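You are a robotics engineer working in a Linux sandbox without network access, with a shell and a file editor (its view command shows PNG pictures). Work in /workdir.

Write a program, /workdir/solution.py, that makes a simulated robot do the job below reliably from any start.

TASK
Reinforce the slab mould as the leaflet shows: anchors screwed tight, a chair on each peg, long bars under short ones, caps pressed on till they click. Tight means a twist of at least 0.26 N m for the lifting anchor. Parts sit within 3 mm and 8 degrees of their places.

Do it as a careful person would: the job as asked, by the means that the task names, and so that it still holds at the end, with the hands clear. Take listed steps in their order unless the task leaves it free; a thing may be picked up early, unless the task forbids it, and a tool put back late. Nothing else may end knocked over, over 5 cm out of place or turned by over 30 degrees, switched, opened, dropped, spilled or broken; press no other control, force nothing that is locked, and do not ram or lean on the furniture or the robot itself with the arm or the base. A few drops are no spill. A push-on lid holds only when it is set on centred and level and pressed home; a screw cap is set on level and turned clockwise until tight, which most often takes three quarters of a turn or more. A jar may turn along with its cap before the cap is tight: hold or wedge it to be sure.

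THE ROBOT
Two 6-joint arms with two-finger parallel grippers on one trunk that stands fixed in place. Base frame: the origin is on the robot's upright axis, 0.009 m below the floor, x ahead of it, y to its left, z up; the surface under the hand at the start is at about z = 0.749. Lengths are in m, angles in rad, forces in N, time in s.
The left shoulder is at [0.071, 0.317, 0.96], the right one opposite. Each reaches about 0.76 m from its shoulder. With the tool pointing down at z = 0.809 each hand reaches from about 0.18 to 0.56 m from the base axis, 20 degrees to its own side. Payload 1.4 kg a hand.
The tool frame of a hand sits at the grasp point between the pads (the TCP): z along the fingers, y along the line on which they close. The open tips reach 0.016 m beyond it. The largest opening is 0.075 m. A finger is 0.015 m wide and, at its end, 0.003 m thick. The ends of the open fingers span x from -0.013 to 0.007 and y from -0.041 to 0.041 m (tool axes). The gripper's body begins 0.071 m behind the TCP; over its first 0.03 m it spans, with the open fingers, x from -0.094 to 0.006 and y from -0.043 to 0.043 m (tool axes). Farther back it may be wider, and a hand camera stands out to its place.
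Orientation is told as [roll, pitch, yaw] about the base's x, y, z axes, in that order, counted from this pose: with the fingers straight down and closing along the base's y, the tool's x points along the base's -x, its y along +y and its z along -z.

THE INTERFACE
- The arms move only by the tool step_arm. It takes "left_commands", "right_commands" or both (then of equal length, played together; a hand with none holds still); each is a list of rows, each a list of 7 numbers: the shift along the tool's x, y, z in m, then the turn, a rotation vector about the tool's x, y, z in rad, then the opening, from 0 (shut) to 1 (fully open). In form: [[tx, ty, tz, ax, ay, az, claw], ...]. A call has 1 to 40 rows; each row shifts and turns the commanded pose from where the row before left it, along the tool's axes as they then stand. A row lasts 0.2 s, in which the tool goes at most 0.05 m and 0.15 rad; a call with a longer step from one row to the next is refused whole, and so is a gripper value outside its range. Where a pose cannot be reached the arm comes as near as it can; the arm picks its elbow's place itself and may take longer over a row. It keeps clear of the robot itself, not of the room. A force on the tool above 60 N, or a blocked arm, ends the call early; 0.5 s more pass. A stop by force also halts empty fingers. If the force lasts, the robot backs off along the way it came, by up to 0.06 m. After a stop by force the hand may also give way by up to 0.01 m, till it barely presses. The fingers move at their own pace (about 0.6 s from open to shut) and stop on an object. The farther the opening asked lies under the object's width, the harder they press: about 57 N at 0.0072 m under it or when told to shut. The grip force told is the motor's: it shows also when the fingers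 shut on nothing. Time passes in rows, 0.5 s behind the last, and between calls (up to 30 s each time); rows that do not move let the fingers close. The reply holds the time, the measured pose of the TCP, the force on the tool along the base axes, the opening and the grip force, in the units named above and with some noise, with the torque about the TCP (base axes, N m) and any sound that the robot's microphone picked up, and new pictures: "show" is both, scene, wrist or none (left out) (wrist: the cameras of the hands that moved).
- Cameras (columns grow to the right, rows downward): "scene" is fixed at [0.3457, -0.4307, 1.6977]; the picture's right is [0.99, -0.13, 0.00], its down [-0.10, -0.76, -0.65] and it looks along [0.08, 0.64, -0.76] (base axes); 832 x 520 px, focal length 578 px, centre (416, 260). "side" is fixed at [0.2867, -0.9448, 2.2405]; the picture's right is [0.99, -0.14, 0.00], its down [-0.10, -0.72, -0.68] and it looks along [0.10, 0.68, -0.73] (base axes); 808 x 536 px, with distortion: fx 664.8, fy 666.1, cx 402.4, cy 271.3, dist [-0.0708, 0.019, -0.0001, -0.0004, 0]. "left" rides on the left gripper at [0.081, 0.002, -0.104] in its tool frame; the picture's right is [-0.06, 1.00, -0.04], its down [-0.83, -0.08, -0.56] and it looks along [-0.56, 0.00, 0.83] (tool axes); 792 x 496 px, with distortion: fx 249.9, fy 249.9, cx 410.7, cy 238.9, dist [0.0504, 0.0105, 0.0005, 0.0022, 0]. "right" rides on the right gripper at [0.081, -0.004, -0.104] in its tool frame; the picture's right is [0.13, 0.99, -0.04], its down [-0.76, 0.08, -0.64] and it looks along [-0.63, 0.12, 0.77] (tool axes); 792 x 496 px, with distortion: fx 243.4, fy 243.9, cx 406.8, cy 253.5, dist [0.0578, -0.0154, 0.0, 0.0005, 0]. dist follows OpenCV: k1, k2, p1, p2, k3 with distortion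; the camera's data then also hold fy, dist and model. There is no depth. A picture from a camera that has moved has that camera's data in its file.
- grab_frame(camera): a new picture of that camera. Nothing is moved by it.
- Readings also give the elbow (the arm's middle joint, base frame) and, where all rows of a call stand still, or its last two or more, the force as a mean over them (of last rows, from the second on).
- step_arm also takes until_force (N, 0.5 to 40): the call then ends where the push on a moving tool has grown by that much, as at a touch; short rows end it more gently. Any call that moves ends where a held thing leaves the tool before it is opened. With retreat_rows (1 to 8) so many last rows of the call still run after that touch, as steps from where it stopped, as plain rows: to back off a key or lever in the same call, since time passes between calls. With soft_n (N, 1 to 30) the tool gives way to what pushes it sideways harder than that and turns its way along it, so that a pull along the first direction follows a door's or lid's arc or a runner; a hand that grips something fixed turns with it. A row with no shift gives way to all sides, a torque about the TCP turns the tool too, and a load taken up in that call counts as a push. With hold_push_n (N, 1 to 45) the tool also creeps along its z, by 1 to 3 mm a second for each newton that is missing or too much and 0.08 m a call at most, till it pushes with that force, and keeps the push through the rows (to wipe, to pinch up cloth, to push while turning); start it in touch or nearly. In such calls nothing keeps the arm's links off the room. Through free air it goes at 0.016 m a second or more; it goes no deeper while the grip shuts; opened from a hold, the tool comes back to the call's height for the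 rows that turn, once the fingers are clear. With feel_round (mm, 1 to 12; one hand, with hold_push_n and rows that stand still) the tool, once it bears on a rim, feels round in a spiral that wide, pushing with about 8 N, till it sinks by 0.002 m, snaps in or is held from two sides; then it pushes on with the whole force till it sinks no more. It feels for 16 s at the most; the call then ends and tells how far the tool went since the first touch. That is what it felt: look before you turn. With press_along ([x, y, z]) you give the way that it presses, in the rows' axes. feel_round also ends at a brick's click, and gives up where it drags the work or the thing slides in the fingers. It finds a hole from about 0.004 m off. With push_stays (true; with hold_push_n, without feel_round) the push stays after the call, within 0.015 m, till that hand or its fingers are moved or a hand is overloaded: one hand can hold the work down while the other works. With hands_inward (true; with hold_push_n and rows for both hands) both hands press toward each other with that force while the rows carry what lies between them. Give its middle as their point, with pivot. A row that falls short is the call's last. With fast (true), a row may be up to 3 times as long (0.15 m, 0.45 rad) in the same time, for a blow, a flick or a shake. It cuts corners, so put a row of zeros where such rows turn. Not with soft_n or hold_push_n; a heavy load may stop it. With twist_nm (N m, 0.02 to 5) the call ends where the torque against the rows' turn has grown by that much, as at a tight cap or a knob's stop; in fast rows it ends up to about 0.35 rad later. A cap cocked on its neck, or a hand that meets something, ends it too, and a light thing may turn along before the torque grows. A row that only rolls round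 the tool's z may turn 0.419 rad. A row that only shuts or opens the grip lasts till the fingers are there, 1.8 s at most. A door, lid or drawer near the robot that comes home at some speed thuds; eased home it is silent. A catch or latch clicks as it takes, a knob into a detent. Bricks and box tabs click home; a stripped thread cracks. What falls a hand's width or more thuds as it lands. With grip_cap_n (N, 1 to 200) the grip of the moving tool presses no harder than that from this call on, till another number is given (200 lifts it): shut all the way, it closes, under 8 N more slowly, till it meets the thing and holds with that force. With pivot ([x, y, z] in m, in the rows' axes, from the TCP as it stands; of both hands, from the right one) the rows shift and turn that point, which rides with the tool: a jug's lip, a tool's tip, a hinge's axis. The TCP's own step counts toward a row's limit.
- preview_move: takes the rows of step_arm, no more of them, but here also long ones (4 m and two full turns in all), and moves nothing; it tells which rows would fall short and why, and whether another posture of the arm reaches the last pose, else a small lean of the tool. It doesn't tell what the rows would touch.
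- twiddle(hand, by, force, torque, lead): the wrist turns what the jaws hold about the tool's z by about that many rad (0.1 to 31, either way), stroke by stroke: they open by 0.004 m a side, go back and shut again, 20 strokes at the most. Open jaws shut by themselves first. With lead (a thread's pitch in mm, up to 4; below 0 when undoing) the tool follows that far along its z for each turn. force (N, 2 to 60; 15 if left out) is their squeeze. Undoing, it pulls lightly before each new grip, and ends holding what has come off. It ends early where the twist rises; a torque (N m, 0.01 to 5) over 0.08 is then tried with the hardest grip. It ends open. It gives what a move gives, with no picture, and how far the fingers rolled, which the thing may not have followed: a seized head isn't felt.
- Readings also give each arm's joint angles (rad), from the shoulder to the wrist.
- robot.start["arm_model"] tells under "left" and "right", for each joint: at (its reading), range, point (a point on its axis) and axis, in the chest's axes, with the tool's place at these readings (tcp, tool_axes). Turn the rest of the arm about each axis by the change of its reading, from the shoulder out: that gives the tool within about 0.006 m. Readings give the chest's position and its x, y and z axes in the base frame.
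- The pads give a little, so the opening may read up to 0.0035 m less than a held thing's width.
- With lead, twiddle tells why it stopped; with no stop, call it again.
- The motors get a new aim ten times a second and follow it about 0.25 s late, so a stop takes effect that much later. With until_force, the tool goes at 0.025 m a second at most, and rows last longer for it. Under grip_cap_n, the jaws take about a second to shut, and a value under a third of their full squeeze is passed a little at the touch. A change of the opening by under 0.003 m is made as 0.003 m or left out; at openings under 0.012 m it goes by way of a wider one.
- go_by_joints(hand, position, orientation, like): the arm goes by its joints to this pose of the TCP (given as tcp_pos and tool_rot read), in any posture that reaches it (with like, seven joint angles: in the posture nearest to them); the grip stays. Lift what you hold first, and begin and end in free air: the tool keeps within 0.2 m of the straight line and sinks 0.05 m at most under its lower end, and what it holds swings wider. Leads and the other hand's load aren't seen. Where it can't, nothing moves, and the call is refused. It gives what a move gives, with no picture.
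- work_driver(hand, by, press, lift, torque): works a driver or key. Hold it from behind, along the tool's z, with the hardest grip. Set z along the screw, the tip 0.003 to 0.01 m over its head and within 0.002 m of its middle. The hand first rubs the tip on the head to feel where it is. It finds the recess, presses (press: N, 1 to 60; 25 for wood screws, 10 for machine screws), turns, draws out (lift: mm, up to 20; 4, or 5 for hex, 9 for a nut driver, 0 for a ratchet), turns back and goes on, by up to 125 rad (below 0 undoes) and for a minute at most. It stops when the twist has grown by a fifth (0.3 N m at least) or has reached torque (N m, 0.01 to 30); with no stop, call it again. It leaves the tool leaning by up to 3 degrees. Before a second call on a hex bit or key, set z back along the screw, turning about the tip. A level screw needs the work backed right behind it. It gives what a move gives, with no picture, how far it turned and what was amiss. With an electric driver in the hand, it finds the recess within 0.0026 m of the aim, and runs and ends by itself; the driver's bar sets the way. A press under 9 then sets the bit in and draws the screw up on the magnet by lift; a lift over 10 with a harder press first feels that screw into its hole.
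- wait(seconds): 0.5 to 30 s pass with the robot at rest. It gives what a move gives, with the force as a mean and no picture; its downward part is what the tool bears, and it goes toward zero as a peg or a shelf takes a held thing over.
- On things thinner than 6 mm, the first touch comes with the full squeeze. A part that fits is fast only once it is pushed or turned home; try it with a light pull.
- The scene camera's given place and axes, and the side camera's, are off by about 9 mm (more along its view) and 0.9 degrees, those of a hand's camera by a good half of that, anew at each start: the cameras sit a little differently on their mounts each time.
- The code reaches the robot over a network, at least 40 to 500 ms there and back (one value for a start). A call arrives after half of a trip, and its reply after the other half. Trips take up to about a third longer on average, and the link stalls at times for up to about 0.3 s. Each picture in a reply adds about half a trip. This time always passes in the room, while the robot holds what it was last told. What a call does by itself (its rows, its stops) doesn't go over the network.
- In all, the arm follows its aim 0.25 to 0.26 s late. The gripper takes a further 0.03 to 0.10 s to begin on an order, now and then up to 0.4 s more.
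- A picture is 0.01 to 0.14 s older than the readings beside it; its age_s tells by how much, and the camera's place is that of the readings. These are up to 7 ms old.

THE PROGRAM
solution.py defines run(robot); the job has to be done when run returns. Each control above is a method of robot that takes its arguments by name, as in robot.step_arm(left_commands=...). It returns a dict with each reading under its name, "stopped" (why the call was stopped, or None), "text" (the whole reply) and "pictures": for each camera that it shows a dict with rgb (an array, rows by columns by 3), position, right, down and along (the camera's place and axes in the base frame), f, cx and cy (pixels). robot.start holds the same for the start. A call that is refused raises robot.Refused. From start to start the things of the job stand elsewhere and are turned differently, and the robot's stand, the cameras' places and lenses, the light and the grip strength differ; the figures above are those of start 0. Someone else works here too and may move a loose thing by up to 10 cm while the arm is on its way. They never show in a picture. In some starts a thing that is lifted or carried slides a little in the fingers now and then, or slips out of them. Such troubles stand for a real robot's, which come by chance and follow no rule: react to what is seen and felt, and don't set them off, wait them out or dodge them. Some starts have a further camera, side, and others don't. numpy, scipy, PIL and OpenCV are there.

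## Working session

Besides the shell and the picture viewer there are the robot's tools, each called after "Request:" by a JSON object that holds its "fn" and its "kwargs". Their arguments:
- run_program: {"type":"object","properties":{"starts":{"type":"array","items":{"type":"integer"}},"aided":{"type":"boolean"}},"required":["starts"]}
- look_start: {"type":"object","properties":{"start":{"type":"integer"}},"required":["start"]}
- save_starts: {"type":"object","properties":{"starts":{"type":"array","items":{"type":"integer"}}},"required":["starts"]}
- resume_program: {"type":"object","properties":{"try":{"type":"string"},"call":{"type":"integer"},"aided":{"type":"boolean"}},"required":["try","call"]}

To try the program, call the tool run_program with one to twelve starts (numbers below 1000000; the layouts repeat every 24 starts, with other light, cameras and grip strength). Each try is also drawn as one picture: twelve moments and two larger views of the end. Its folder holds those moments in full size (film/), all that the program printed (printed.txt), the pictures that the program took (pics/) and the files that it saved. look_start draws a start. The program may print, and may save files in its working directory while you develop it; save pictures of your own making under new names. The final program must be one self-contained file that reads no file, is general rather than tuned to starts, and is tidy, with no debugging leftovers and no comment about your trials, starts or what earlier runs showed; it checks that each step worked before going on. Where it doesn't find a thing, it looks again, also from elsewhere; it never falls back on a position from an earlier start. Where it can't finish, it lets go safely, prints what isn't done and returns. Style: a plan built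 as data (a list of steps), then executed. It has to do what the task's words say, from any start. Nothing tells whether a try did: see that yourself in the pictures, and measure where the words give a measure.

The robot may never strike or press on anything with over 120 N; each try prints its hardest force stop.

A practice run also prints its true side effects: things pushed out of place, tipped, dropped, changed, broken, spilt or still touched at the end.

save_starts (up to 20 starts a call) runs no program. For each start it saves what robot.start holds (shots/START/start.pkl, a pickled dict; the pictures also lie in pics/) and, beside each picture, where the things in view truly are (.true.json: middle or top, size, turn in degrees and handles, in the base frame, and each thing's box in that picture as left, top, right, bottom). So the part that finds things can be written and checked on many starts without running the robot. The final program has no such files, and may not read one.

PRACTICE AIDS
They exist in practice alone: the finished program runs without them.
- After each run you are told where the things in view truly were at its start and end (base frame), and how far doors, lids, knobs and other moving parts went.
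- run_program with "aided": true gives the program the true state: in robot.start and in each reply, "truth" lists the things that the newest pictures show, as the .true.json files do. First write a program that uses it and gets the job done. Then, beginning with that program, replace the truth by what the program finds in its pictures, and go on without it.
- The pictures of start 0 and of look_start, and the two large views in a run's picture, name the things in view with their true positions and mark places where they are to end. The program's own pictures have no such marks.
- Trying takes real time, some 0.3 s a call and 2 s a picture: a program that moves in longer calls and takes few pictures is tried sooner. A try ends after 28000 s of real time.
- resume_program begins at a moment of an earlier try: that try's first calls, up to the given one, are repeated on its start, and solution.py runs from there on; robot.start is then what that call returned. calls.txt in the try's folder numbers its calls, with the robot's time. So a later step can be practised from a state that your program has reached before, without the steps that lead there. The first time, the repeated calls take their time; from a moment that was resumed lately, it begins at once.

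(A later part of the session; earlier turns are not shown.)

```bash
cd /workdir && cat src/s8a_planning.py
```

```text
# ---------------------------------------------------------------------------- choosing grasps

HOVER, OVERHEAD = 0.055, 0.048
LEAST_MARGIN = 0.004
SHORTEST_STROKE = 8
WIDTHS = {ANCHOR: (26, 34.2), CHAIR: (29, 31.4), CAP: (39.3, 39.3), LONG_BAR: (10, 10), SHORT_BAR: (10, 10)}
SPANS = {ANCHOR: (-28, 28), CHAIR: (-20, 21), CAP: (-8, 6.5), LONG_BAR: (-50, 50), SHORT_BAR: (-50, 50)}
DRAG_GAPS = {ANCHOR: 0, CHAIR: 0.011, CAP: 0, LONG_BAR: 0, SHORT_BAR: 0}
LONGEST_DRAG = 0.09
LENS = np.array([0.081, 0, -0.104])


def holds_of(part):
    """The ways to hold a part, as its poses in the tool's frame, with the cost of each.

    The pads close across the part's axis, which passes them at some depth beyond the TCP. The pitch
    is the angle by which the fingers lean away from that axis. The part had better not crowd the camera.
    """
    all_round = np.arange(-20, 21) * 0.12
    if part.kind in BARS:
        along, spin, pitch, depth = grid([-32, 0, 32], [0], PI / 2 + np.arange(-3, 8) * 0.13, [8, 12.5]).T
        cost = np.abs(along) / 100 + (depth - 8) / 10
    elif part.kind is CHAIR:
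        along, spin, pitch, depth = grid([-2, 13], np.arange(6) * PI / 12, all_round, [8]).T
        cost = (along + 2) / 25 + 0.3 * np.abs(spin - PI / 4)
    elif part.kind is CAP:
        along, spin, pitch, depth = grid([-4, 0, 2.5, 4.5], [0], all_round, [8]).T
        cost = np.abs(along) / 20
    else:
        along, spin, pitch, depth = grid([-6, 23], [0], all_round, [8]).T
        by_shank = np.where((pitch < -0.65) | (pitch > 1.25), 0, np.inf)
        cost = np.where(along < 0, by_shank, 1.0 * (np.abs(pitch) > 0.65))
    tools = shift(z=along * part.size) @ turn(2, spin) @ turn(1, PI - pitch) @ shift(z=-depth * MM)
    cost += 2.5 * (part.solid.distance(apply(part.pose @ tools, LENS[None])[:, 0]) < 0.025)
    return inv(tools[cost < np.inf]), cost[cost < np.inf]


def raised(tools, height):
    """Tool poses lifted along the plane between the fingers."""
    closing = tools[..., :3, 1]
    return shift(*np.moveaxis(unit(UP - closing * closing[..., 2:]) * np.expand_dims(height, -1), -1, 0)) @ tools


def slant(tools):
    """The cost of tool poses that don't point straight down."""
    return np.where(tools[..., 2, 2] < -0.4, 1.2 * (1 + tools[..., 2, 2]) + 0.5 * np.abs(tools[..., 2, 1]), np.inf)


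def strain(joints):
    """The cost of postures near a joint's limit or with a straight elbow, where the arm is least exact."""
    room = joint_room(joints)
    return np.where(room > 0.03, 4 * np.maximum(0.15 - room, 0) + 2 * np.maximum(0.8 - joints[..., 2], 0), np.inf)


@dataclass
class Touch:
    """How a hand is to be laid to a part, and at what cost.

    A part that it can't lift it is to drag some way, or to shove with a bar that it takes up as a stick.
    """
    arm: Arm
    part: Thing
    tool: np.ndarray
    cost: float
    opening: float = None
    drag: np.ndarray = field(default_factory=lambda: np.zeros(3))
    stick: object = None


@dataclass
class Leg:
    """One carry on a part's way: its grasp, where the part is put, and the cost of the whole way."""
    grasp: Touch
    target: np.ndarray
    cost: float


def cheapest(options):
    return min(options, key=lambda option: option.cost)


class Planner:
    """Chooses grasps, and places to put a part down for another grasp."""

    def __init__(self, arms, bench):
        self.arms, self.bench = arms, bench
        self.random = np.random.default_rng(1)
        self.failed, self.origins = [], []

    @cached_property
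    def limits(self):
        """The rectangle, square to the mould, round all that stood on the bench at first. There surely is a top."""
        bench = self.bench
        corners = [solid.corners for solid in bench.walls + bench.rack] + [part.middle for part in bench.parts]
        foot = bench.leaflet.corners[np.argsort(bench.leaflet.corners[:, 2])[:4]]
        bounds = np.quantile(apply(inv(bench.ground), np.vstack([*corners, foot])), [0, 1], 0)
        return box(bounds + [-UP, UP], bench.ground)

    def balls(self, arm, part, margin=LEAST_MARGIN):
        narrow, wide = np.array(WIDTHS[part.kind]) * part.size
        return hand_balls(arm, narrow + 2 * LEAST_MARGIN, wide + 2 * margin)

    def opening(self, arm, part, tool):
        """An opening that leaves the fingers about as much room outside as inside."""
        for margin in (0.014, 0.011, 0.008, 0.006, LEAST_MARGIN):
            if self.bench.clearance(raised(tool[None], 0.003), self.balls(arm, part, margin), part)[0] > 0.6 * margin:
                break
        return WIDTHS[part.kind][1] * part.size + 2 * margin

    def misgiving(self, tools):
        """The extra cost of tool poses like those at which something has failed."""
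        return sum(1.5 * (norm((tools - failed) * [1, 1, 1, 12], axis=(-2, -1)) < 0.6) for failed in self.failed)

    def costs(self, arm, tools, balls, but, steep=True):
        """The cost of taking each of some tool poses from above."""
        cost = slant(tools) if steep else np.zeros(tools.shape[:-2])
        for height, weight, least in ((0, 1, 0.0015), (HOVER, 0.2, 0.004)):
            fair = cost < np.inf
            poses = raised(tools[fair], height)
            joints = arm.joints_for(poses, rounds=2)
            extra = weight * strain(joints)
            able = extra < np.inf
            room = np.minimum(self.bench.clearance(poses[able], balls, but, most=0.02),
                              arm_room(self.bench, arm, joints[able], poses[able], balls))
            extra[able] += np.where(room > least, (0.0035 / np.maximum(room, least)) ** 2, np.inf)
            cost[fair] += extra
        fair = cost < np.inf
        cost[fair] += 0.1 * strain(arm.joints_for(shift(z=OVERHEAD) @ tools[fair], rounds=2))
        return cost + self.misgiving(tools)

    def reach(self, arm, part, pose, holds, sweep=0):
        """For each hold, the cost and the tool pose of the best grasp of a part at a pose.

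        With a sweep, the hand must be able to turn the part clockwise through so many of its twins.
        """
        tools = pose @ part.kind.twins @ inv(holds)[:, None]
        cost = self.costs(arm, tools, self.balls(arm, part), part)
        cost = np.max([np.roll(cost, step, 1) for step in range(sweep + 1)], 0)
        return cost.min(1), tools[np.arange(len(holds)), cost.argmin(1)]

    def best_sweep(self, arm, part, pose, holds, sweeps):
        """Cost, tool pose and sweep of the best grasp, where longer sweeps are worth some cost."""
        options = []
        for sweep in sweeps:
            cost, tools = self.reach(arm, part, pose, holds, sweep)
            options.append((cost.min() + 8 / (sweep + 1), tools[cost.argmin()], sweep))
        return min(options, key=lambda option: option[0])

    def stages(self, part, tilts, count):
        """Some roomy places on the bench top and the mould's floor where a part could rest."""
        bench, tries = self.bench, 150 * count
        extents = np.array([[0.3, 0.55, 0], [*INNER * MM, 0]])[(self.random.random(tries) < 0.3).astype(int)]
        spots = bench.dropped(apply(bench.ground, self.random.uniform(-extents, extents)))
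        rests = np.array([part.resting(np.zeros(3), 0, tilt).pose for tilt in tilts])
        poses = shift(*spots.T) @ turn(2, self.random.uniform(-PI, PI, tries)) @ self.random.choice(rests, tries)
        balls = part_balls(part, np.eye(4))
        points = apply(poses, balls[::3, :3])
        bumps = apply(bench.mould.pose, np.vstack([PEGS, STUDS]) * bench.size)[:, :2]
        poses = poses[(self.limits.distance(points).max(1) < -0.01) & (self.stretch(spots) < 0.54)
                      & (norm(points[:, :, None, :2] - bumps, axis=-1).min((1, 2)) > 0.018)]
        room = bench.clearance(shift(z=0.012) @ poses, balls, part, most=0.03)
        return poses[room > self.random.uniform(0.012, 0.026, len(poses))][:count]

    def perches(self, bar, count):
        """Some places where a bar would lie across the mould's walls, even if it rolled a little."""
        bench, tries = self.bench, 40 * count
        radius, _, half = bar.solid.half
        spots = shift(*self.random.uniform(-INNER, INNER, (tries, 2)).T * bench.size, WALL_HEIGHT * bench.size + radius)
        poses = bench.mould.pose @ spots @ turn(2, self.random.uniform(0, PI, tries)) @ turn(1, PI / 2)
        along = np.outer([-half, half], np.arange(4, 15) / 16).ravel()
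        under = apply(poses, grid([radius + MM], [-0.015, 0.015], along))
        borne = np.min([wall.distance(under) for wall in bench.walls], 0) < 0
        return poses[borne.reshape(tries, 4, -1).any(2).all(1)][:count]

    def berths(self, bar):
        """The free places outside of the mould from which such a bar has been taken."""
        others = self.bench.solids(but=bar)
        return [was.pose for was in self.origins if was.kind is bar.kind and not self.bench.in_mould(was.middle)
                and all(solid.distance(was.middle) > 0.01 for solid in others)]

    def stretch(self, points):
        """How far some points are from the nearer shoulder."""
        return np.min([norm((points - arm.base[:3, 3])[..., :2], axis=-1) for arm in self.arms], 0)

    def next_leg(self, parts, goal):
        """The first carry of the cheapest way that takes one of some parts to a goal, maybe over stages."""
        part, carrier = parts[0], next((arm for arm in self.arms if arm.held), None)
        holds, own = holds_of(part)
        sweep = SHORTEST_STROKE * (part.kind is ANCHOR)

        def table(thing, pose, arms, holds):
            grasps = [self.reach(arm, thing, pose, holds, sweep * (pose is goal)) for arm in arms]
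            cost, tools = map(np.array, zip(*grasps))
            if pose is goal:
                cost = 2 * cost + np.where((sweep > 0) & (holds[:, 2, 2] > -0.8), np.inf, 0)
            return cost, tools

        starts = [] if carrier else [table(thing, thing.pose, self.arms, holds) for thing in parts]
        stand_in = part if len(parts) == 1 else replace(part)
        stops, costs, laden = [], [], []
        for count, tilts, enough in ((0, [0], 3.6), (20, [0], 5.2), (40, [0], 6.5), (60, part.kind.tilts[:2], 0)):
            stages = self.perches(part, count) if count and part.kind in BARS else self.stages(stand_in, tilts, count)
            for pose in stages if count else [goal]:
                stops.append(pose)
                costs.append(table(stand_in, pose, self.arms, holds)[0])
                laden += [table(part, pose, [carrier], carrier.hold[None])[0].item()] if carrier else []
            between = np.array([(row + costs + own).min((1, 2)) + 1 for row in costs])
            onward = np.r_[0, np.min(between + np.r_[0, between[0, 1:]], 1)[1:]]
            legs = [Leg(None, stop, 1 + cost + rest) for stop, cost, rest in zip(stops, laden, onward)]
            for thing, (cost, tools) in zip(parts, starts):
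                total = 1 + cost + own + costs + onward[:, None, None]
                stop, arm, hold = peak(-total)
                grasp = Touch(self.arms[arm], thing, tools[arm, hold], cost[arm, hold])
                legs.append(Leg(grasp, stops[stop], total.min()))
            if cheapest(legs).cost < enough or starts and min(cost.min() for cost, _ in starts) == np.inf:
                break
        return cheapest(legs)

    def put_away(self, arm):
        """The leg to where a held part can be let go with the least fall, however it is held.

        If it can be, the mould is kept free and the part rests in its usual way. A bar goes back to the rack.
        """
        part = arm.held
        poses = self.stages(part, part.kind.tilts[0] + PI * np.linspace(-1, 1, 41) ** 3, 200)
        lifts = 0.014 * self.random.random(len(poses)) ** 3
        falls = lifts - (poses[:, 2, :3] @ np.vstack(part.kind.pieces).T).min(1) * part.size
        upset = np.abs(np.arccos(poses[:, 2, 2].clip(-1, 1)) - part.kind.tilts[0]) > 0.5
        costs = 150 * (falls - falls.min(initial=1)) + 1.5 * self.bench.in_mould(poses[:, :3, 3]) + 2.5 * upset
        options = list(zip(shift(z=lifts) @ poses, costs))
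        if part.kind in BARS:
            options += [(pose @ shift(z=slide), 20 * abs(slide) - 3)
                        for pose in self.berths(part) for slide in np.arange(-3, 4) * 0.01]
            options += [(pose, 3) for pose in self.perches(part, 40)]
        return cheapest(Leg(None, pose, cost + self.reach(arm, part, pose, arm.hold[None])[0].item())
                        for pose, cost in options)

    def breed(self, touch, propose, bounds):
        """A touch with the best tool pose that can be bred from random choices within some bounds.

        Propose gives the tool poses of some choices, and their own costs. A touch that lacks room costs 9 or more.
        """
        arm, part, drag = touch.arm, touch.part, touch.drag
        balls = hand_balls(arm, touch.opening, touch.opening)
        stations = [(0, 0), (HOVER, 0), (0.015, 0), (0.035, 0)] + [(0, 1), (0, 0.33), (0, 0.67), (HOVER, 1)] * any(drag)
        choices = self.random.uniform(-bounds, bounds, (15000, len(bounds)))
        for spread in np.outer(0.8 ** np.arange(12), np.minimum(bounds / 4, 0.17)):
            tools, cost = propose(*choices.T)
            hidden = self.bench.hides(part.middle, (raised(tools, HOVER) @ arm.mount)[:, :3, 3])
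            cost, room = cost + slant(tools) + self.misgiving(tools) + 0.7 * hidden, np.ones(len(cost))
            for height, share in stations:
                fair = np.flatnonzero((cost < np.inf) & (room > -0.012))
                poses = shift(*share * drag) @ raised(tools[fair], height)
                joints = arm.joints_for(poses, rounds=2)
                cost[fair] += strain(joints) / len(stations)
                able = cost[fair] < np.inf
                fair, poses, joints = fair[able], poses[able], joints[able]
                clearance = self.bench.clearance(poses, balls, part if drag.any() else None, most=0.008)
                room[fair] = np.min([room[fair], clearance, arm_room(self.bench, arm, joints, poses, balls)], 0)
            cost += (0.003 / np.maximum(room, MM)) ** 2 + 3000 * np.maximum(MM - room, 0)
            best = choices[np.argsort(cost)[:np.clip((cost < np.inf).sum(), 1, 30)]]
            choices = np.vstack([best, self.random.normal(self.random.choice(best, 250), spread).clip(-bounds, bounds)])
        return replace(touch, tool=tools[cost.argmin()], cost=touch.cost + (cost.min() if cost.min() < 9 else np.inf))

    def awkward_grasps(self, part):
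        """Grasps for a part that none of the usual holds fits. Their bite is how far its axis lies within the pads.

        A fallen chair is best taken from near its top, so that it can be stood up.
        """
        narrow, wide = np.array(WIDTHS[part.kind]) * part.size
        low, high = np.array(SPANS[part.kind]) * part.size
        line, fallen = np.linspace(low, high, 60), int(part.kind is CHAIR and part.axis[2] < 0.5)

        def propose(spin, pitch, lean, along, inset, aside):
            square = shift(inset, aside, along) @ turn(1, PI - pitch) @ shift(z=-0.008)
            x, _, z = np.moveaxis(apply(inv(square), np.outer(line, UP)) - FINGER[0, 2] * UP, -1, 0)
            within = np.min([FINGER[2, 0] - x, -z, 0.8 * (x + FINGER[2, 0]) - 0.6 * z], 0)
            bite = np.minimum(within, np.minimum(line - low, high - line)).max(1)
            cost = (0.003 / np.maximum(bite, MM)) ** 2 + 3 * np.abs(lean) + fallen * np.abs(np.abs(pitch) - 1)
            return (part.pose @ turn(2, spin) @ shift(z=along) @ turn(0, lean) @ shift(z=-along) @ square,
                    np.where(bite > MM, cost, np.inf))

        bounds = np.array([4, 3, 0.4, high + 0.008, 0.012, 0.004])
        openings = [narrow + 0.008, wide + 0.011] + [wide + 0.022] * fallen
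        return [self.breed(Touch(arm, part, None, 0, opening), propose, bounds)
                for arm in self.arms for opening in openings]

    def ways_out(self, part):
        """For each direction in which a part can slide, the best shift that way and its cost."""
        bench, balls, (holds, own) = self.bench, part_balls(part, np.eye(4)), holds_of(part)
        lengths = np.arange(1, 21) * 0.015
        for way in ring(1, 0, np.arange(16) * PI / 8) @ bench.ground[:3, :3].T:
            poses = shift(*np.outer(way, np.r_[0, lengths])) @ part.pose
            room = bench.clearance(shift(z=0.003) @ poses, balls, part)
            free = np.cumprod((room[1:] > min(room[0], 0.003) - MM) & (self.limits.distance(poses[1:, :3, 3]) < MM))
            options = []
            for k in filter(free.item, (0, 1, 3, 5, 8, 11, 15, 19)):
                spot = poses[k + 1, :3, 3]
                cramped = max(0.07 - min(solid.distance(spot + 0.04 * UP) for solid in bench.tall), 0)
                far = max(self.stretch(spot) - 0.58, 0)
                grasp = min((self.reach(arm, part, poses[k + 1], holds)[0] + own).min() for arm in self.arms)
                options.append((min(grasp, 6 if k > 1 else 8) + 20 * (cramped + far) + 9 * lengths[k], lengths[k]))
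                if grasp < 1.5:
                    break
            if options:
                yield way * min(options)[1], min(options)[0]

    def drags(self, part, way, cost):
        """Ways to drag a part toward a better place by its top: with both fingertips, or with one of an open hand."""
        top = part.top
        spread = np.eye(3)[:2] * 0.013 if abs(part.axis[2]) > 0.5 else np.outer([0.025, 0], part.axis)

        def propose(azimuth, tilt, yaw, *place):
            turns = turn(2, azimuth) @ turn(1, PI - tilt) @ turn(2, azimuth - yaw)
            corners = apply(turns, np.vstack(both_fingers(FINGER_AS_SEEN[0][:4], opening)[fingers]))
            weights = np.exp(-corners[..., 2:] / MM)
            spots = top + np.transpose(place) @ spread - (corners * weights).sum(1) / weights.sum(1)
            return shift(*spots.T) @ turns, 2 * np.hypot(*place) ** 2

        for opening, fingers in ((DRAG_GAPS[part.kind], slice(2)), (0.052, slice(1)), (0.052, slice(1, 2))):
            for length, arm in itertools.product((LONGEST_DRAG, 0.025), self.arms):
                touch = Touch(arm, part, None, cost + 1.5 * (length < LONGEST_DRAG) + 3 * (fingers != slice(2)),
                              opening, way * min(1, length / norm(way)))
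                yield touch, propose, np.array([2, 1.15, 4, 1, 1])

    def shoves(self, part, way, cost):
        """Ways to shove a part toward a better place with a bar that is held nearly upright, its foot leading."""
        bench, behind = self.bench, ((part.middle - np.vstack(part.pieces)) @ unit(way)).max() + 0.012
        spots = bench.dropped(part.middle + apply(turn(2, heading(way)), grid([-behind], [0, -0.004, 0.004], [0])))
        spot = spots[bench.clearance(shift(*spots.T), np.array([[0, 0, 0.01, 0]]), part, most=0.025).argmax()]
        bars, shares = [bar for bar in bench.loose if bar.kind in BARS], np.linspace(0, 1, int(norm(way) / 0.02) + 2)
        for bar, arm, lean in itertools.product(bars, self.arms, (0, 0.25)):
            spin = np.cross(UP, lean * unit(spot - arm.base[:3, 3]) - 0.2 * unit(way))
            upright = nudged(shift(*spot), np.r_[0.007 * UP, spin]) @ shift(z=bar.solid.half[2])
            holds = np.array([hold for hold, own in zip(*holds_of(bar)) if own < 0.4])
            grasp, grasps = self.reach(arm, bar, bar.pose, holds)
            if grasp.min() > 3 or bench.clearance(upright[None], part_balls(bar, np.eye(4)), bar)[0] < 0.004:
                continue
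            tools, balls = upright @ bar.kind.twins @ inv(holds)[:, None], self.balls(arm, bar) + [0, 0, 0, 0.008]
            stations = [self.costs(arm, shift(*share * way) @ tools, balls, bar, steep=False) for share in shares]
            total = (np.maximum.accumulate(stations) + (grasp + 8 * (1 - shares[:, None]))[..., None])[1:]
            last, hold, twin = peak(-total)
            yield Touch(arm, part, tools[hold, twin], cost + lean + total.min(), None, way * shares[1 + last],
                        Touch(arm, bar, grasps[hold], grasp[hold]))

    def last_resort(self, part):
        """The best way to get at a part that lies badly: an awkward grasp, a shove or a drag.

        A drag may tip a chair, and an anchor tends to roll away from under it.
        """
        best = cheapest(self.awkward_grasps(part))
        ways = sorted(self.ways_out(part), key=lambda way: way[1]) if best.cost > 2.7 else []
        for rank, (way, cost) in enumerate(ways):
            if part.kind not in BARS and cost + 1 < best.cost:
                best = cheapest([best, *self.shoves(part, way, cost + 1)])
            for touch, propose, bounds in self.drags(part, way, cost + (3 if part.kind in (ANCHOR, CHAIR) else -1)):
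                if rank < 4 and touch.cost + 1 < best.cost:
                    best = cheapest([best, self.breed(touch, propose, bounds)])
        return best
```

```bash
cd /workdir && cat src/s7_moving.py src/s2_arms.py src/z_debug.py
```

```text
# ---------------------------------------------------------------------------- moving about

PARKED = {"left": np.array([0.9, 0.0, 1.6, 1.4, 0.0, 0.0]), "right": np.array([-0.9, 0.0, 1.6, 1.4, 0.0, 0.0])}
FREE_AIR, SAG_PER_NEWTON = 0.025, 0.022
WEIGHT = {ANCHOR: 2.0, CHAIR: 0.2, CAP: 0.1, LONG_BAR: 1.9, SHORT_BAR: 1.3}
ROBOT = [box(np.vstack([TRUNK, TRUNK - 0.01 * UP])),
         *(Solid(pose, np.array([0.05, 0.05, 0.12]), True) for pose in SHOULDERS.values())]
WRIST_MOTOR = np.array([[-0.075, 0, 0, 0.041]])


def loop(corners, spacing):
    """Points along a closed polygon."""
    return np.vstack([np.linspace(a, b, int(norm(b - a) / spacing) + 1, endpoint=False)
                      for a, b in zip(corners, np.roll(corners, -1, 0))])


def hand_balls(arm, shut, wide):
    """Balls that stand for a hand whose fingers move between two openings."""
    order, points = [0, 1, 3, 2], []
    tip, root = (FINGER[rows][order] + np.outer([0, 1, 1, 0], [0, (wide - shut) / 2, 0])
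                 for rows in (slice(0, 4), slice(4, 12, 2)))
    for share in np.linspace(0, 1, 9) ** 1.5:
        points += both_fingers(loop(tip + (root - tip) * share, 0.009 + 0.02 * share), shut)
    points = np.vstack(points + [loop(HAND_BODY[k::2][order], 0.025) for k in (0, 1)])
    stalk = np.linspace([*arm.mount[:3, 3], 0.022], [0, 0, -0.125, 0.012], 5)
    wrist = np.linspace([-0.044, 0, -0.125, 0.04], [-0.044, 0, -0.24, 0.045], 5)
    return np.vstack([np.c_[points, 0.03 * (FINGER[0, 2] - points[:, 2])], stalk, wrist])


def part_balls(part, pose):
    """Balls that stand for a part at some pose."""
    radius, _, half = part.solid.half
    if part.kind in BARS:
        return np.c_[apply(pose, grid([0], [0], np.linspace(radius - half, half - radius, 40))), np.full(40, radius)]
    points = np.vstack(part.kind.pieces)[::2] * part.size
    return np.c_[apply(pose, points), np.zeros(len(points))]


def arm_room(bench, arm, joints, tools, hand):
    """How far the motor that stands out from the wrist stays from everything, in each of some postures, and
    the hand from where the robot, which goes by its readings, would stop it short of itself."""
    wrists = tools @ shift(*-WRIST_TO_TCP) @ turn(2, -joints[:, 5])
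    points = apply(SHOULDERS[arm.name] @ forward(joints), hand[:, :3])
    return np.minimum(bench.clearance(wrists, WRIST_MOTOR), 2 * (room_among(ROBOT, points, hand[:, 3], 0.03) - 0.009))


class Mover:
    """Takes the hands through free air and points their cameras."""

    def __init__(self, rig, bench):
        self.rig, self.bench = rig, bench
        self.random = np.random.default_rng(0)

    def balls(self, arm):
        hand = hand_balls(arm, arm.gap, max(arm.gap, arm.opening))
        return hand if arm.held is None else np.vstack([hand, part_balls(arm.held, arm.hold)])

    def room(self, arm, joints):
        """How far hand and load stay from everything in each of some postures."""
        tools, hand = arm.pose_at(joints), hand_balls(arm, arm.gap, max(arm.gap, arm.opening))
        return np.minimum(self.bench.clearance(tools, self.balls(arm), arm.held),
                          arm_room(self.bench, arm, joints, tools, hand))

    def shortfall(self, arm, path):
        """By how much a joint path lacks room. It may begin in a tight place, if it leads away from it."""
        joints = np.vstack([np.linspace(a, b, int(np.abs(b - a).max() / 0.08) + 8) for a, b in zip(path, path[1:])])
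        room, places = self.room(arm, joints), arm.pose_at(joints)[:, :3, 3]
        return (np.minimum(0.8 * room[0] + 0.12 * norm(places - places[0], axis=1), FREE_AIR) - room).max()

    def roomiest(self, arm, paths):
        """The first of some paths that has room, or else the one that comes nearest to it."""
        tried = []
        for path in paths:
            tried.append((self.shortfall(arm, path), len(tried), path))
            if tried[-1][0] <= 0:
                break
        if not tried or min(tried)[0] > 0.012:
            raise Trouble("no free way was found for the hand")
        return min(tried)[2]

    def way_up(self, arm, joints):
        """A joint path from a posture to one in which hand and load are above everything, even as they sag."""
        pose, balls = arm.pose_at(joints), self.balls(arm)
        level = self.bench.height + (FLOOR_HEIGHT + WALL_HEIGHT) * self.bench.size + FREE_AIR

        def lowest(poses):
            return (apply(poses, balls[:, :3])[..., 2] - balls[:, 3]).min(-1)

        if lowest(pose) > level and self.room(arm, joints[None])[0] > FREE_AIR:
            return [joints]
        outward = turn(2, joints[0])[:3, :3]
        boldness = np.linspace(0, 1.5, 300)[:, None]
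        steps = self.random.normal([-0.05, 0, 0.03, 0, -0.15, 0], [0.07, 0.05, 0.03, 0.1, 0.25, 0.1], (300, 6))
        rise = level + 0.01 + (SAG_PER_NEWTON * WEIGHT[arm.held.kind] if arm.held else 0) - lowest(pose)
        steps = (steps * boldness) @ block_diag(outward, outward).T + np.eye(6)[2] * rise
        poses = np.array([nudged(pose, step) for step in steps])
        ends = arm.joints_for(poses)
        ends = ends[(joint_room(ends) > 0.02) & (lowest(poses) > level)]
        return self.roomiest(arm, [[joints, end] for end in ends[self.room(arm, ends) > FREE_AIR][:80]])

    def route(self, arm, goal):
        rise, fall = self.way_up(arm, arm.links), self.way_up(arm, goal)
        a, b = rise[-1], fall[-1]
        high = np.r_[(a + b)[0] / 2, 0.3, 1.2, 1.4, 0, (a + b)[5] / 2]
        vias = (a + b) / 2 + np.linspace(0.2, 1.2, 40)[:, None] * (self.random.normal(high, 0.2, (40, 6)) - (a + b) / 2)
        over = self.roomiest(arm, [[a, b]] + [[a, via, b] for via in vias[joint_room(vias) > 0.02]])
        return rise[1:] + over[1:] + fall[-2::-1]

    def park(self, arms):
        for arm in arms:
            if np.abs(arm.links - PARKED[arm.name]).max() > 0.1:
                self.follow(arm, self.route(arm, PARKED[arm.name]))

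    def go(self, arm, goal, look=False):
        """Take an arm to some joint angles, with the other arm parked."""
        self.park([other for other in self.rig.arms if other is not arm])
        self.rig.command(arm, arm.command)
        arm.drift, arm.bias = np.eye(4), np.zeros(6)
        return self.follow(arm, self.route(arm, goal), look=look)

    def follow(self, arm, path, pace=0.7, **options):
        stop, views = self.rig.play({arm: path}, pace, **options)
        if arm.held and arm.gap < 0.003:
            raise Lost(arm.held)
        if stop:
            raise Trouble(f"the {arm.name} hand was stopped: {stop}")
        return views

    def look_at(self, points, need=1.0, arms=None, unlike=(), square_to=np.zeros(3)):
        """Take a picture from where some points show best: unlike some earlier views, and square to a line."""
        options = []
        for arm in arms or self.rig.arms:
            joints = self.random.uniform([-0.6, -0.3, 0.5, 0.6, -0.5, -1.9], [0.6, 1.3, 2.4, 1.5, 0.5, 1.9], (4000, 6))
            aims = self.random.choice(points, len(joints), p=None if np.isscalar(need) else need / need.sum())
            joints[:, 0] = np.clip(joints[:, 0] + heading(aims - arm.base[:3, 3]), -1.3, 1.3)
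            poses = arm.pose_at(joints)
            fair = (np.abs(poses[:, 2, 3] - self.bench.height - 0.2) < 0.1) & (poses[:, 2, 2] < -0.55)
            joints, cameras = joints[fair][:700], poses[fair][:700] @ arm.mount
            merit = (self.bench.worth(arm.lens, cameras, points) * need).sum(1)
            sides = unit(cameras[:, :3, 3] - points.mean(0))
            for view in unlike:
                merit *= np.minimum(norm(sides - unit(view.eye - points.mean(0)), axis=1) / 0.7, 1)
            merit *= (1 - 0.04 * np.abs(joints - arm.links).max(1)) / (1 + (4 * sides @ square_to) ** 2)
            options += [(merit[k], arm, joints[k]) for k in np.argsort(-merit)[:150]]
        for _, arm, joints in sorted(options, key=lambda option: -option[0]):
            tool, hand = arm.pose_at(joints[None]), hand_balls(arm, 0, FULL_GAP)
            height = (apply(tool, hand[:, :3])[..., 2] - hand[:, 3]).min() - self.bench.height
            room = min(self.bench.clearance(tool, hand), arm_room(self.bench, arm, joints[None], tool, hand))
            if min(room, height - 0.05) > FREE_AIR:
                arm.opening = FULL_GAP
                return self.go(arm, joints, look=True)[0]
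        raise Trouble("no place to look from was found")


# ---------------------------------------------------------------------------- arms

SHOULDERS = {"left": shift(0.06, 0.3, 0.96), "right": shift(0.06, -0.3, 0.96)}
SHOULDER_OUT, UPPER_ARM, FOREARM, WRIST_LINK = 0.02, 0.264, 0.25224, 0.074
STRAIGHT = 0.24017
WRIST_TO_TCP = np.array([0.044, 0.0, 0.1664])
WRIST_TO_WEIGHT = 0.066
JOINT_LOW = np.array([-2.0, -1.536, 0.29, -1.536, -1.536, -2.059])
JOINT_HIGH = np.array([2.0, 2.059, 3.054, 1.536, 1.536, 2.059])
STIFFNESS = np.array([80.0, 80.0, 80.0, 10.0, 10.0, 10.0])
BACKLASH = np.array([2.5, 0.7, 0.3, 0.3, 1.0, 0.9]) * 1e-3
FRICTION = np.array([4.5, 12.5, 7.5, 7.5, 5.0, 5.5]) * 1e-3
BIAS_LIMIT = np.array([10, 25, 20, 40, 35, 25]) * 1e-3
SAG = np.array([0.0, 0.017, 0.02, 0.085, 0.135, 0.0])
GREATEST_SKEW, SKEW_DAMPING = 0.145, 0.008
FULL_GAP = 0.075


def forward(joints):
    """Tool poses in the shoulder's frame."""
    q = np.moveaxis(np.asarray(joints, float), -1, 0)
    return (turn(2, q[0]) @ shift(SHOULDER_OUT) @ turn(1, q[1]) @ shift(z=UPPER_ARM)
            @ turn(1, q[2] - STRAIGHT) @ shift(z=FOREARM) @ turn(1, q[3] + STRAIGHT - PI / 2) @ shift(WRIST_LINK)
            @ turn(2, q[4]) @ turn(0, q[5]) @ turn(1, PI / 2) @ shift(*WRIST_TO_TCP))


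def polar(poses):
    """Tool poses in the shoulder's frame as swing, slope of the arm, cosine of its bend, pitch, sway and roll."""
    axes = poses[..., :3, :3]
    wrist = poses[..., :3, 3] - axes @ WRIST_TO_TCP
    swing = heading(wrist)
    m = turn(2, -swing)[..., :3, :3] @ axes @ turn(1, -PI / 2)[:3, :3]
    pitch = np.arctan2(-m[..., 2, 0], m[..., 0, 0])
    out = norm(wrist[..., :2], axis=-1) - SHOULDER_OUT - WRIST_LINK * np.cos(pitch)
    up = wrist[..., 2] + WRIST_LINK * np.sin(pitch)
    cosine = (out ** 2 + up ** 2 - UPPER_ARM ** 2 - FOREARM ** 2) / (2 * UPPER_ARM * FOREARM)
    return np.stack([swing, np.arctan2(out, up), cosine, pitch, np.arcsin(np.clip(m[..., 1, 0], -1, 1)),
                     np.arctan2(-m[..., 1, 2], m[..., 1, 1])], -1)


def unfolded(places, bend):
    """Joint angles from polar coordinates and the bend of the elbow."""
    swing, slope, _, pitch, sway, roll = np.moveaxis(places, -1, 0)
    lift = slope - np.arctan2(FOREARM * np.sin(bend), UPPER_ARM + FOREARM * np.cos(bend))
    return np.stack([swing, lift, STRAIGHT + bend, pitch - lift - STRAIGHT - bend + PI / 2, sway, roll], -1)


def inverse(poses):
    """Joint angles for tool poses in the shoulder's frame; NaN where out of reach."""
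    places = polar(poses)
    return unfolded(places, np.arccos(np.where(np.abs(places[..., 2]) <= 1, places[..., 2], np.nan)))


def levers(joints):
    """The levers on which the hand's weight bends the second to the fifth joint."""
    _, lift, elbow, wrist, sway, _ = np.moveaxis(joints, -1, 0)
    pitch = lift + elbow + wrist - PI / 2
    hand = (WRIST_LINK + WRIST_TO_WEIGHT * np.cos(sway)) * np.cos(pitch)
    fore = hand + FOREARM * np.sin(lift + elbow - STRAIGHT)
    return np.stack([0 * lift, fore + UPPER_ARM * np.sin(lift), fore, hand,
                     -WRIST_TO_WEIGHT * np.sin(sway) * np.sin(pitch), 0 * lift], -1)


def joint_room(joints):
    """How far the joints stay from their limits; negative where they can't be taken."""
    room = np.minimum(joints - JOINT_LOW, JOINT_HIGH - joints).min(-1)
    return np.nan_to_num(room, nan=-1.0)


def jacobian(joints, point):
    """How a frame that rides with the tool moves with each joint."""
    poses = forward(joints + np.eye(7, 6) * 1e-5) @ point
    return difference(poses[6], poses[:6]).T * 1e5


def camera_pose(picture):
    axes = np.stack([picture[key] for key in ("right", "down", "along")], 1)
    return frame(picture["position"], Rotation.from_matrix(axes).as_matrix())


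class Arm:
    """One arm: its readings, its commanded pose and its calibration."""

    def __init__(self, name, reply):
        self.name = name
        self.base, self.drift = SHOULDERS[name], np.eye(4)
        self.offsets, self.skew, self.sag = np.zeros(6), np.eye(4), SAG
        self.links = self.bracket = None
        self.read(reply)
        self.command = self.motors
        self.opening = self.gap
        self.bias = np.zeros(6)
        self.balance = np.ones(3, np.float32)
        self.held = self.hold = self.lens = None
        self.mount = self.bracket = inv(self.base @ forward(self.motors)) @ camera_pose(reply["pictures"][name])

    def read(self, reply):
        position, orientation, self.force, self.torque, self.gap = (
            np.array(reply[f"{self.name}_{key}"], float)[()]
            for key in ("tcp_pos", "tool_rot", "wrist_force", "wrist_torque", "finger_gap"))
        axes = Rotation.from_euler("xyz", orientation).as_matrix() * [-1, 1, -1]
        if self.bracket is not None and self.name in (reply.get("pictures") or ()):
            axes = (camera_pose(reply["pictures"][self.name]) @ inv(self.bracket))[:3, :3]
        self.angles = list(reply[f"{self.name}_joint angles"])
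        self.motors = self.joints_as_read(frame(position, axes))
        last = self.motors if self.links is None else self.links
        self.links = np.clip(last, self.motors - BACKLASH, self.motors + BACKLASH)

    def joints_as_read(self, pose):
        """The pose is read more finely than the angles, but says little of a straight arm."""
        joints = inverse(inv(SHOULDERS[self.name]) @ pose)
        if joints[2] > 0.33:
            return joints
        _, lift, _, elbow, pitch = self.angles[:5]
        return np.r_[joints[0], lift, elbow, pitch, joints[4:]]

    @property
    def tool(self):
        return self.pose_at(self.links)

    def bent(self, joints):
        """The true joint angles at some readings.

        They differ by offsets, by sag, and by a skew of the whole arm, which a nearly straight elbow follows in part.
        """
        joints = joints + self.offsets + self.sag * levers(joints + self.offsets)
        tools, bend = forward(joints), joints[..., 2] - STRAIGHT
        places = polar(tools)
        step = polar(self.skew @ tools) - places
        step[..., 2] *= -np.sin(bend) / (np.sin(bend) ** 2 + SKEW_DAMPING)
        step /= np.maximum(np.abs(step).max(-1, keepdims=True) / GREATEST_SKEW, 1)
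        return unfolded(places + step, bend + step[..., 2])

    def pose_at(self, joints):
        return self.drift @ self.base @ forward(self.bent(joints))

    def joints_for(self, poses, rounds=7):
        """The readings at which the tool is truly at some poses."""
        wanted = inverse(inv(self.drift @ self.base) @ poses)
        joints, fair = wanted - self.offsets, joint_room(wanted) > -0.25
        for _ in range(rounds):
            joints[fair] += wanted[fair] - self.bent(joints[fair])
            joints[..., 2] = np.maximum(joints[..., 2], JOINT_LOW[2])
        return joints

    def rows_along(self, path, pace):
        """Rows that take the commanded pose through a list of joint angles."""
        rows, claw = [], float(np.clip(self.opening / FULL_GAP, 0, 1))
        for joints in path:
            probe = forward(np.linspace(self.command, joints, 9))
            steps = np.array([difference(a, b) for a, b in zip(probe, probe[1:])]) * 8
            count = max(norm(steps[:, :3], axis=1).max() / 0.042, norm(steps[:, 3:], axis=1).max() / 0.135)
            poses = forward(np.linspace(self.command, joints, int(count / pace) + 2))
            rows += [[*difference(np.eye(4), step).tolist(), claw] for step in inv(poses[:-1]) @ poses[1:]]
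            self.command = np.array(joints, float)
        return rows


class Rig:
    """The link to the robot."""

    def __init__(self, robot):
        self.robot = robot
        self.arms = [Arm(name, robot.start) for name in SHOULDERS]
        self.clicked = False

    @property
    def carrier(self):
        return next((arm for arm in self.arms if arm.held), None)

    def read(self, reply):
        self.clicked |= any(line.startswith("heard") and "snap" in line for line in reply["text"].splitlines())
        for arm in self.arms:
            arm.read(reply)

    def play(self, paths, pace=1.0, rest=0, look=False, **options):
        """Play a joint path for each arm given. Returns why it stopped early, and the views."""
        rows = {arm: arm.rows_along(path, pace) for arm, path in paths.items()}
        count = max(map(len, rows.values())) + rest + 2 * look
        for own in rows.values():
            own += [[0.0] * 6 + own[-1][6:]] * (count - len(own))
        for first in range(0, count, 40):
            commands = {f"{arm.name}_commands": own[first:first + 40] for arm, own in rows.items()}
            show = "wrist" if look and first + 40 >= count else "none"
            try:
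                reply = self.robot.step_arm(**commands, show=show, **options)
                self.read(reply)
            except self.robot.Refused as refusal:
                reply = {"stopped": f"refused, {refusal}"}
            if reply["stopped"] or "commanded pose" in reply["text"] or "out of reach" in reply["text"]:
                for arm in self.arms:
                    self.command(arm, arm.motors)
                return reply["stopped"] or "it fell short", []
        return None, [View(arm, reply["pictures"][arm.name]) for arm in paths if look]

    def command(self, arm, joints):
        """Give an arm its commanded pose anew, since the small errors of the rows add up."""
        arm.command, pose = joints, SHOULDERS[arm.name] @ forward(joints)
        orientation = Rotation.from_matrix(pose[:3, :3] * [-1, 1, -1]).as_euler("xyz")
        try:
            self.read(self.robot.go_by_joints(hand=arm.name, position=pose[:3, 3].tolist(),
                                              orientation=orientation.tolist(), like=arm.angles))
        except self.robot.Refused:
            pass




import pickle as _pk, time as _time, sys as _sys, types as _types, traceback as _tb, io as _io
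_G = {'n': 0, 'notes': open('notes.txt', 'w'), 'tiles': 0}
def note(*a):
    f = lambda x: '[' + ' '.join('%.3g' % v if abs(v) < 1 and np.abs(x).max() < 1.5 else '%.1f' % v for v in np.round(np.ravel(x), 3)) + ']' if isinstance(x, np.ndarray) else '%.2f' % x if isinstance(x, float) else str(x)
    print(_G['n'], *map(f, a), file=_G['notes'], flush=True)
def show(view, thing, mask, S=200):
    import os; os.makedirs('tiles', exist_ok=True)
    pts = view.outline(thing.pieces, mask)[0]; uv = np.clip(view.project(np.vstack(thing.pieces) if thing.kind not in BARS or not len(pts) else pts), 0, [792, 496]); c = (uv.max(0) + uv.min(0)) / 2; k = S / ((uv.max(0) - uv.min(0)).max() * 1.3 + 16)
    im = cv2.warpAffine(view.rgb, np.array([[k, 0, S / 2 - k * c[0]], [0, k, S / 2 - k * c[1]]]), (S, S), flags=cv2.INTER_CUBIC); im = (255 * (im / 255.) ** .7).astype(np.uint8)
    for u in view.project(pts)[::2]: cv2.circle(im, tuple(np.round(((u - c) * k + S / 2) * 16).astype(int).tolist()), 4, (0, 255, 255), -1, 8, 4)
    cv2.putText(im, '%d %.2f' % (_G['n'], thing.match), (2, 12), 0, .45, (255, 0, 0)); _G['tiles'] += 1
    cv2.imwrite('tiles/%04d_%03d.png' % (_G['n'], _G['tiles']), im[..., ::-1])
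class _P(_pk.Pickler):
    def persistent_id(s, o):
        if isinstance(o, _Spy): return '_spy'
        if isinstance(o, Kind): return o.name.upper().replace(' ', '_')
        if isinstance(o, type) and globals().get(o.__name__) is o and o.__module__ == Rig.__module__: return o.__name__
class _U(_pk.Unpickler):
    def persistent_load(s, i): return _G.get('spy') if i == '_spy' else globals()[i]
class _Spy:
    def __init__(s, robot):
        s._r = robot; s.start = robot.start; s.Refused = robot.Refused; s.f = open('log.pkl', 'wb'); s.keep('start', {}, robot.start); _G['spy'] = s
    def keep(s, name, k, r):
        if isinstance(r, dict):
            for l in r['text'].splitlines():
                if not l.startswith(('t:', 'left_', 'right_', 'chest', 'left joints', 'right joints')) and l.strip(): note('TEXT', name, l[:230])
            r = dict(r, pictures={c: dict(v, rgb=cv2.imencode('.jpg', v['rgb'], [cv2.IMWRITE_JPEG_QUALITY, 96, cv2.IMWRITE_JPEG_SAMPLING_FACTOR, cv2.IMWRITE_JPEG_SAMPLING_FACTOR_444])[1]) for c, v in (r.get('pictures') or {}).items()})
        else: note('REFUSED', name, r[:200])
        _pk.dump((name, k, r), s.f); s.f.flush()
    def __getattr__(s, name):
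        def call(**k):
            _G['n'] += 1
            try: r = getattr(s._r, name)(**k)
            except s.Refused as e: s.keep(name, k, str(e)); raise
            s.keep(name, k, r); return r
        return call
_do, _prepare, _run = Worker.do, prepare, run
def _do2(self, step):
    note('STEP', len(self.bench.fixed), step, 'cpu', _time.process_time())
    for a in self.rig.arms: a.lens.__dict__.pop('features', None); a.lens.hand; a.lens.rgb = np.broadcast_to(np.uint8(0), (1, 1, 3))
    with open('state_%04d.pkl' % _G['n'], 'wb') as f: _P(f).dump(self)
    if len(self.bench.fixed) >= _G.get('until', 99): raise Trouble('debug end')
    return _do(self, step)
Worker.do = _do2
def prepare(rig, *a):
    if 'resume' not in _G: return _prepare(rig, *a)
    w = _U(open(_G['resume'], 'rb')).load(); _G['n'] = int(_G['resume'][-8:-4]); rig.__dict__.update(w.rig.__dict__); w.rig = rig; rig.clicked = False; w.done = dict(zip(PLAN, w.bench.fixed)); w.jostled = False; w.seatings = dict.fromkeys(PLAN, 0); w.planner.origins = []
    return w
def run(robot):
    spy = _Spy(robot)
    if 'resume' in _G: Rig.__init__ = lambda s, r: None
    try: _run(spy)
    except Exception: note('CRASH', [(f.name, f.lineno) for f in _tb.extract_tb(_sys.exc_info()[2])][2:], repr(_sys.exc_info()[1])); print('CRASH', repr(_sys.exc_info()[1])[:80])
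```

```bash
cd /workdir && ls runs/050_start412 runs/050_start414; ls runs/050_start412/pics | wc -l; ls runs/050_start414/pics | wc -l; ls runs/050_start414/film; head -5 runs/050_start414/calls.txt; cat runs/050_start414/printed.txt | cut -c1-300; ls dev
```

```text
runs/050_start412:
calls.txt
film
film.png
pics
printed.txt
solution.py

runs/050_start414:
calls.txt
film
film.png
pics
printed.txt
solution.py
748
748
00_0s.png
01_105s.png
02_193s.png
03_430s.png
04_671s.png
05_1153s.png
06_1430s.png
07_1966s.png
08_2429s.png
09_3334s.png
10_3901s.png
11_4352s.png
1 1.1 s go_by_joints
2 2.3 s go_by_joints
3 4.5 s step_arm
4 8.2 s step_arm
5 11.4 s step_arm
Stopped: the left hand has met something. Not done: long bar at 60, 0 mm; long bar at -60, 0 mm; short bar at 0, -110 mm; short bar at 0, 0 mm; short bar at 0, 110 mm; cap at 60, 0 mm; cap at 60, -110 mm; cap at 60, 110 mm; cap at -60, 0 mm; cap at -60, -110 mm; cap at -60, 110 mm.
align.py
cal10.py
chk.py
cmds.py
common.py
e1.py
e2.py
e3.py
e4.py
e5.py
e6.py
e7.py
ed.py
ends.py
errfit.py
errm.py
f.sh
fake.py
fing.py
fr.py
g0.py
h1.pkl
h1.txt
h2.pkl
h2.txt
h3.pkl
h4.pkl
k0.py
lg.py
light.py
mk_replay.py
mont.py
mounts.pkl
ortho.py
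par.sh
pic.py
plot.py
recal.py
replay.pkl
rp.py
sfm.py
shp.py
sol.py
sol_old.py
st.py
t1.py
t10.py
t11.py
t12.py
t13.py
t14.py
t15.py
t16.py
t17.py
t18.py
t19.py
t2.py
t20.py
t21.py
t22.py
t23.py
t24.py
t25.py
t26.py
t27.py
t28.py
t29.py
t3.py
t30.py
t31.py
t32.py
t33.py
t34.py
t35.py
t36.py
t37.py
t38.py
t4.py
t40.py
t41.py
t42.py
t43.py
t44.py
t45.py
t5.py
t50.py
t51.py
t52.py
t53.py
t54.py
t55.py
t56.py
t57.py
t58.py
t59.py
t6.py
t60.py
t61.py
t62.py
t63.py
t64.py
t65.py
t66.py
t67.py
t68.py
t69.py
t7.py
t70.py
t71.py
t72.py
t73.py
t74.py
t75.py
t76.py
t77.py
t78.py
t79.py
t8.py
t80.py
t81.py
t82.py
t83.py
t9.py
tiles.py
top.py
unused.py
x_drag.py
x_hyst.py
x_servo.py
x_sweep.py
```

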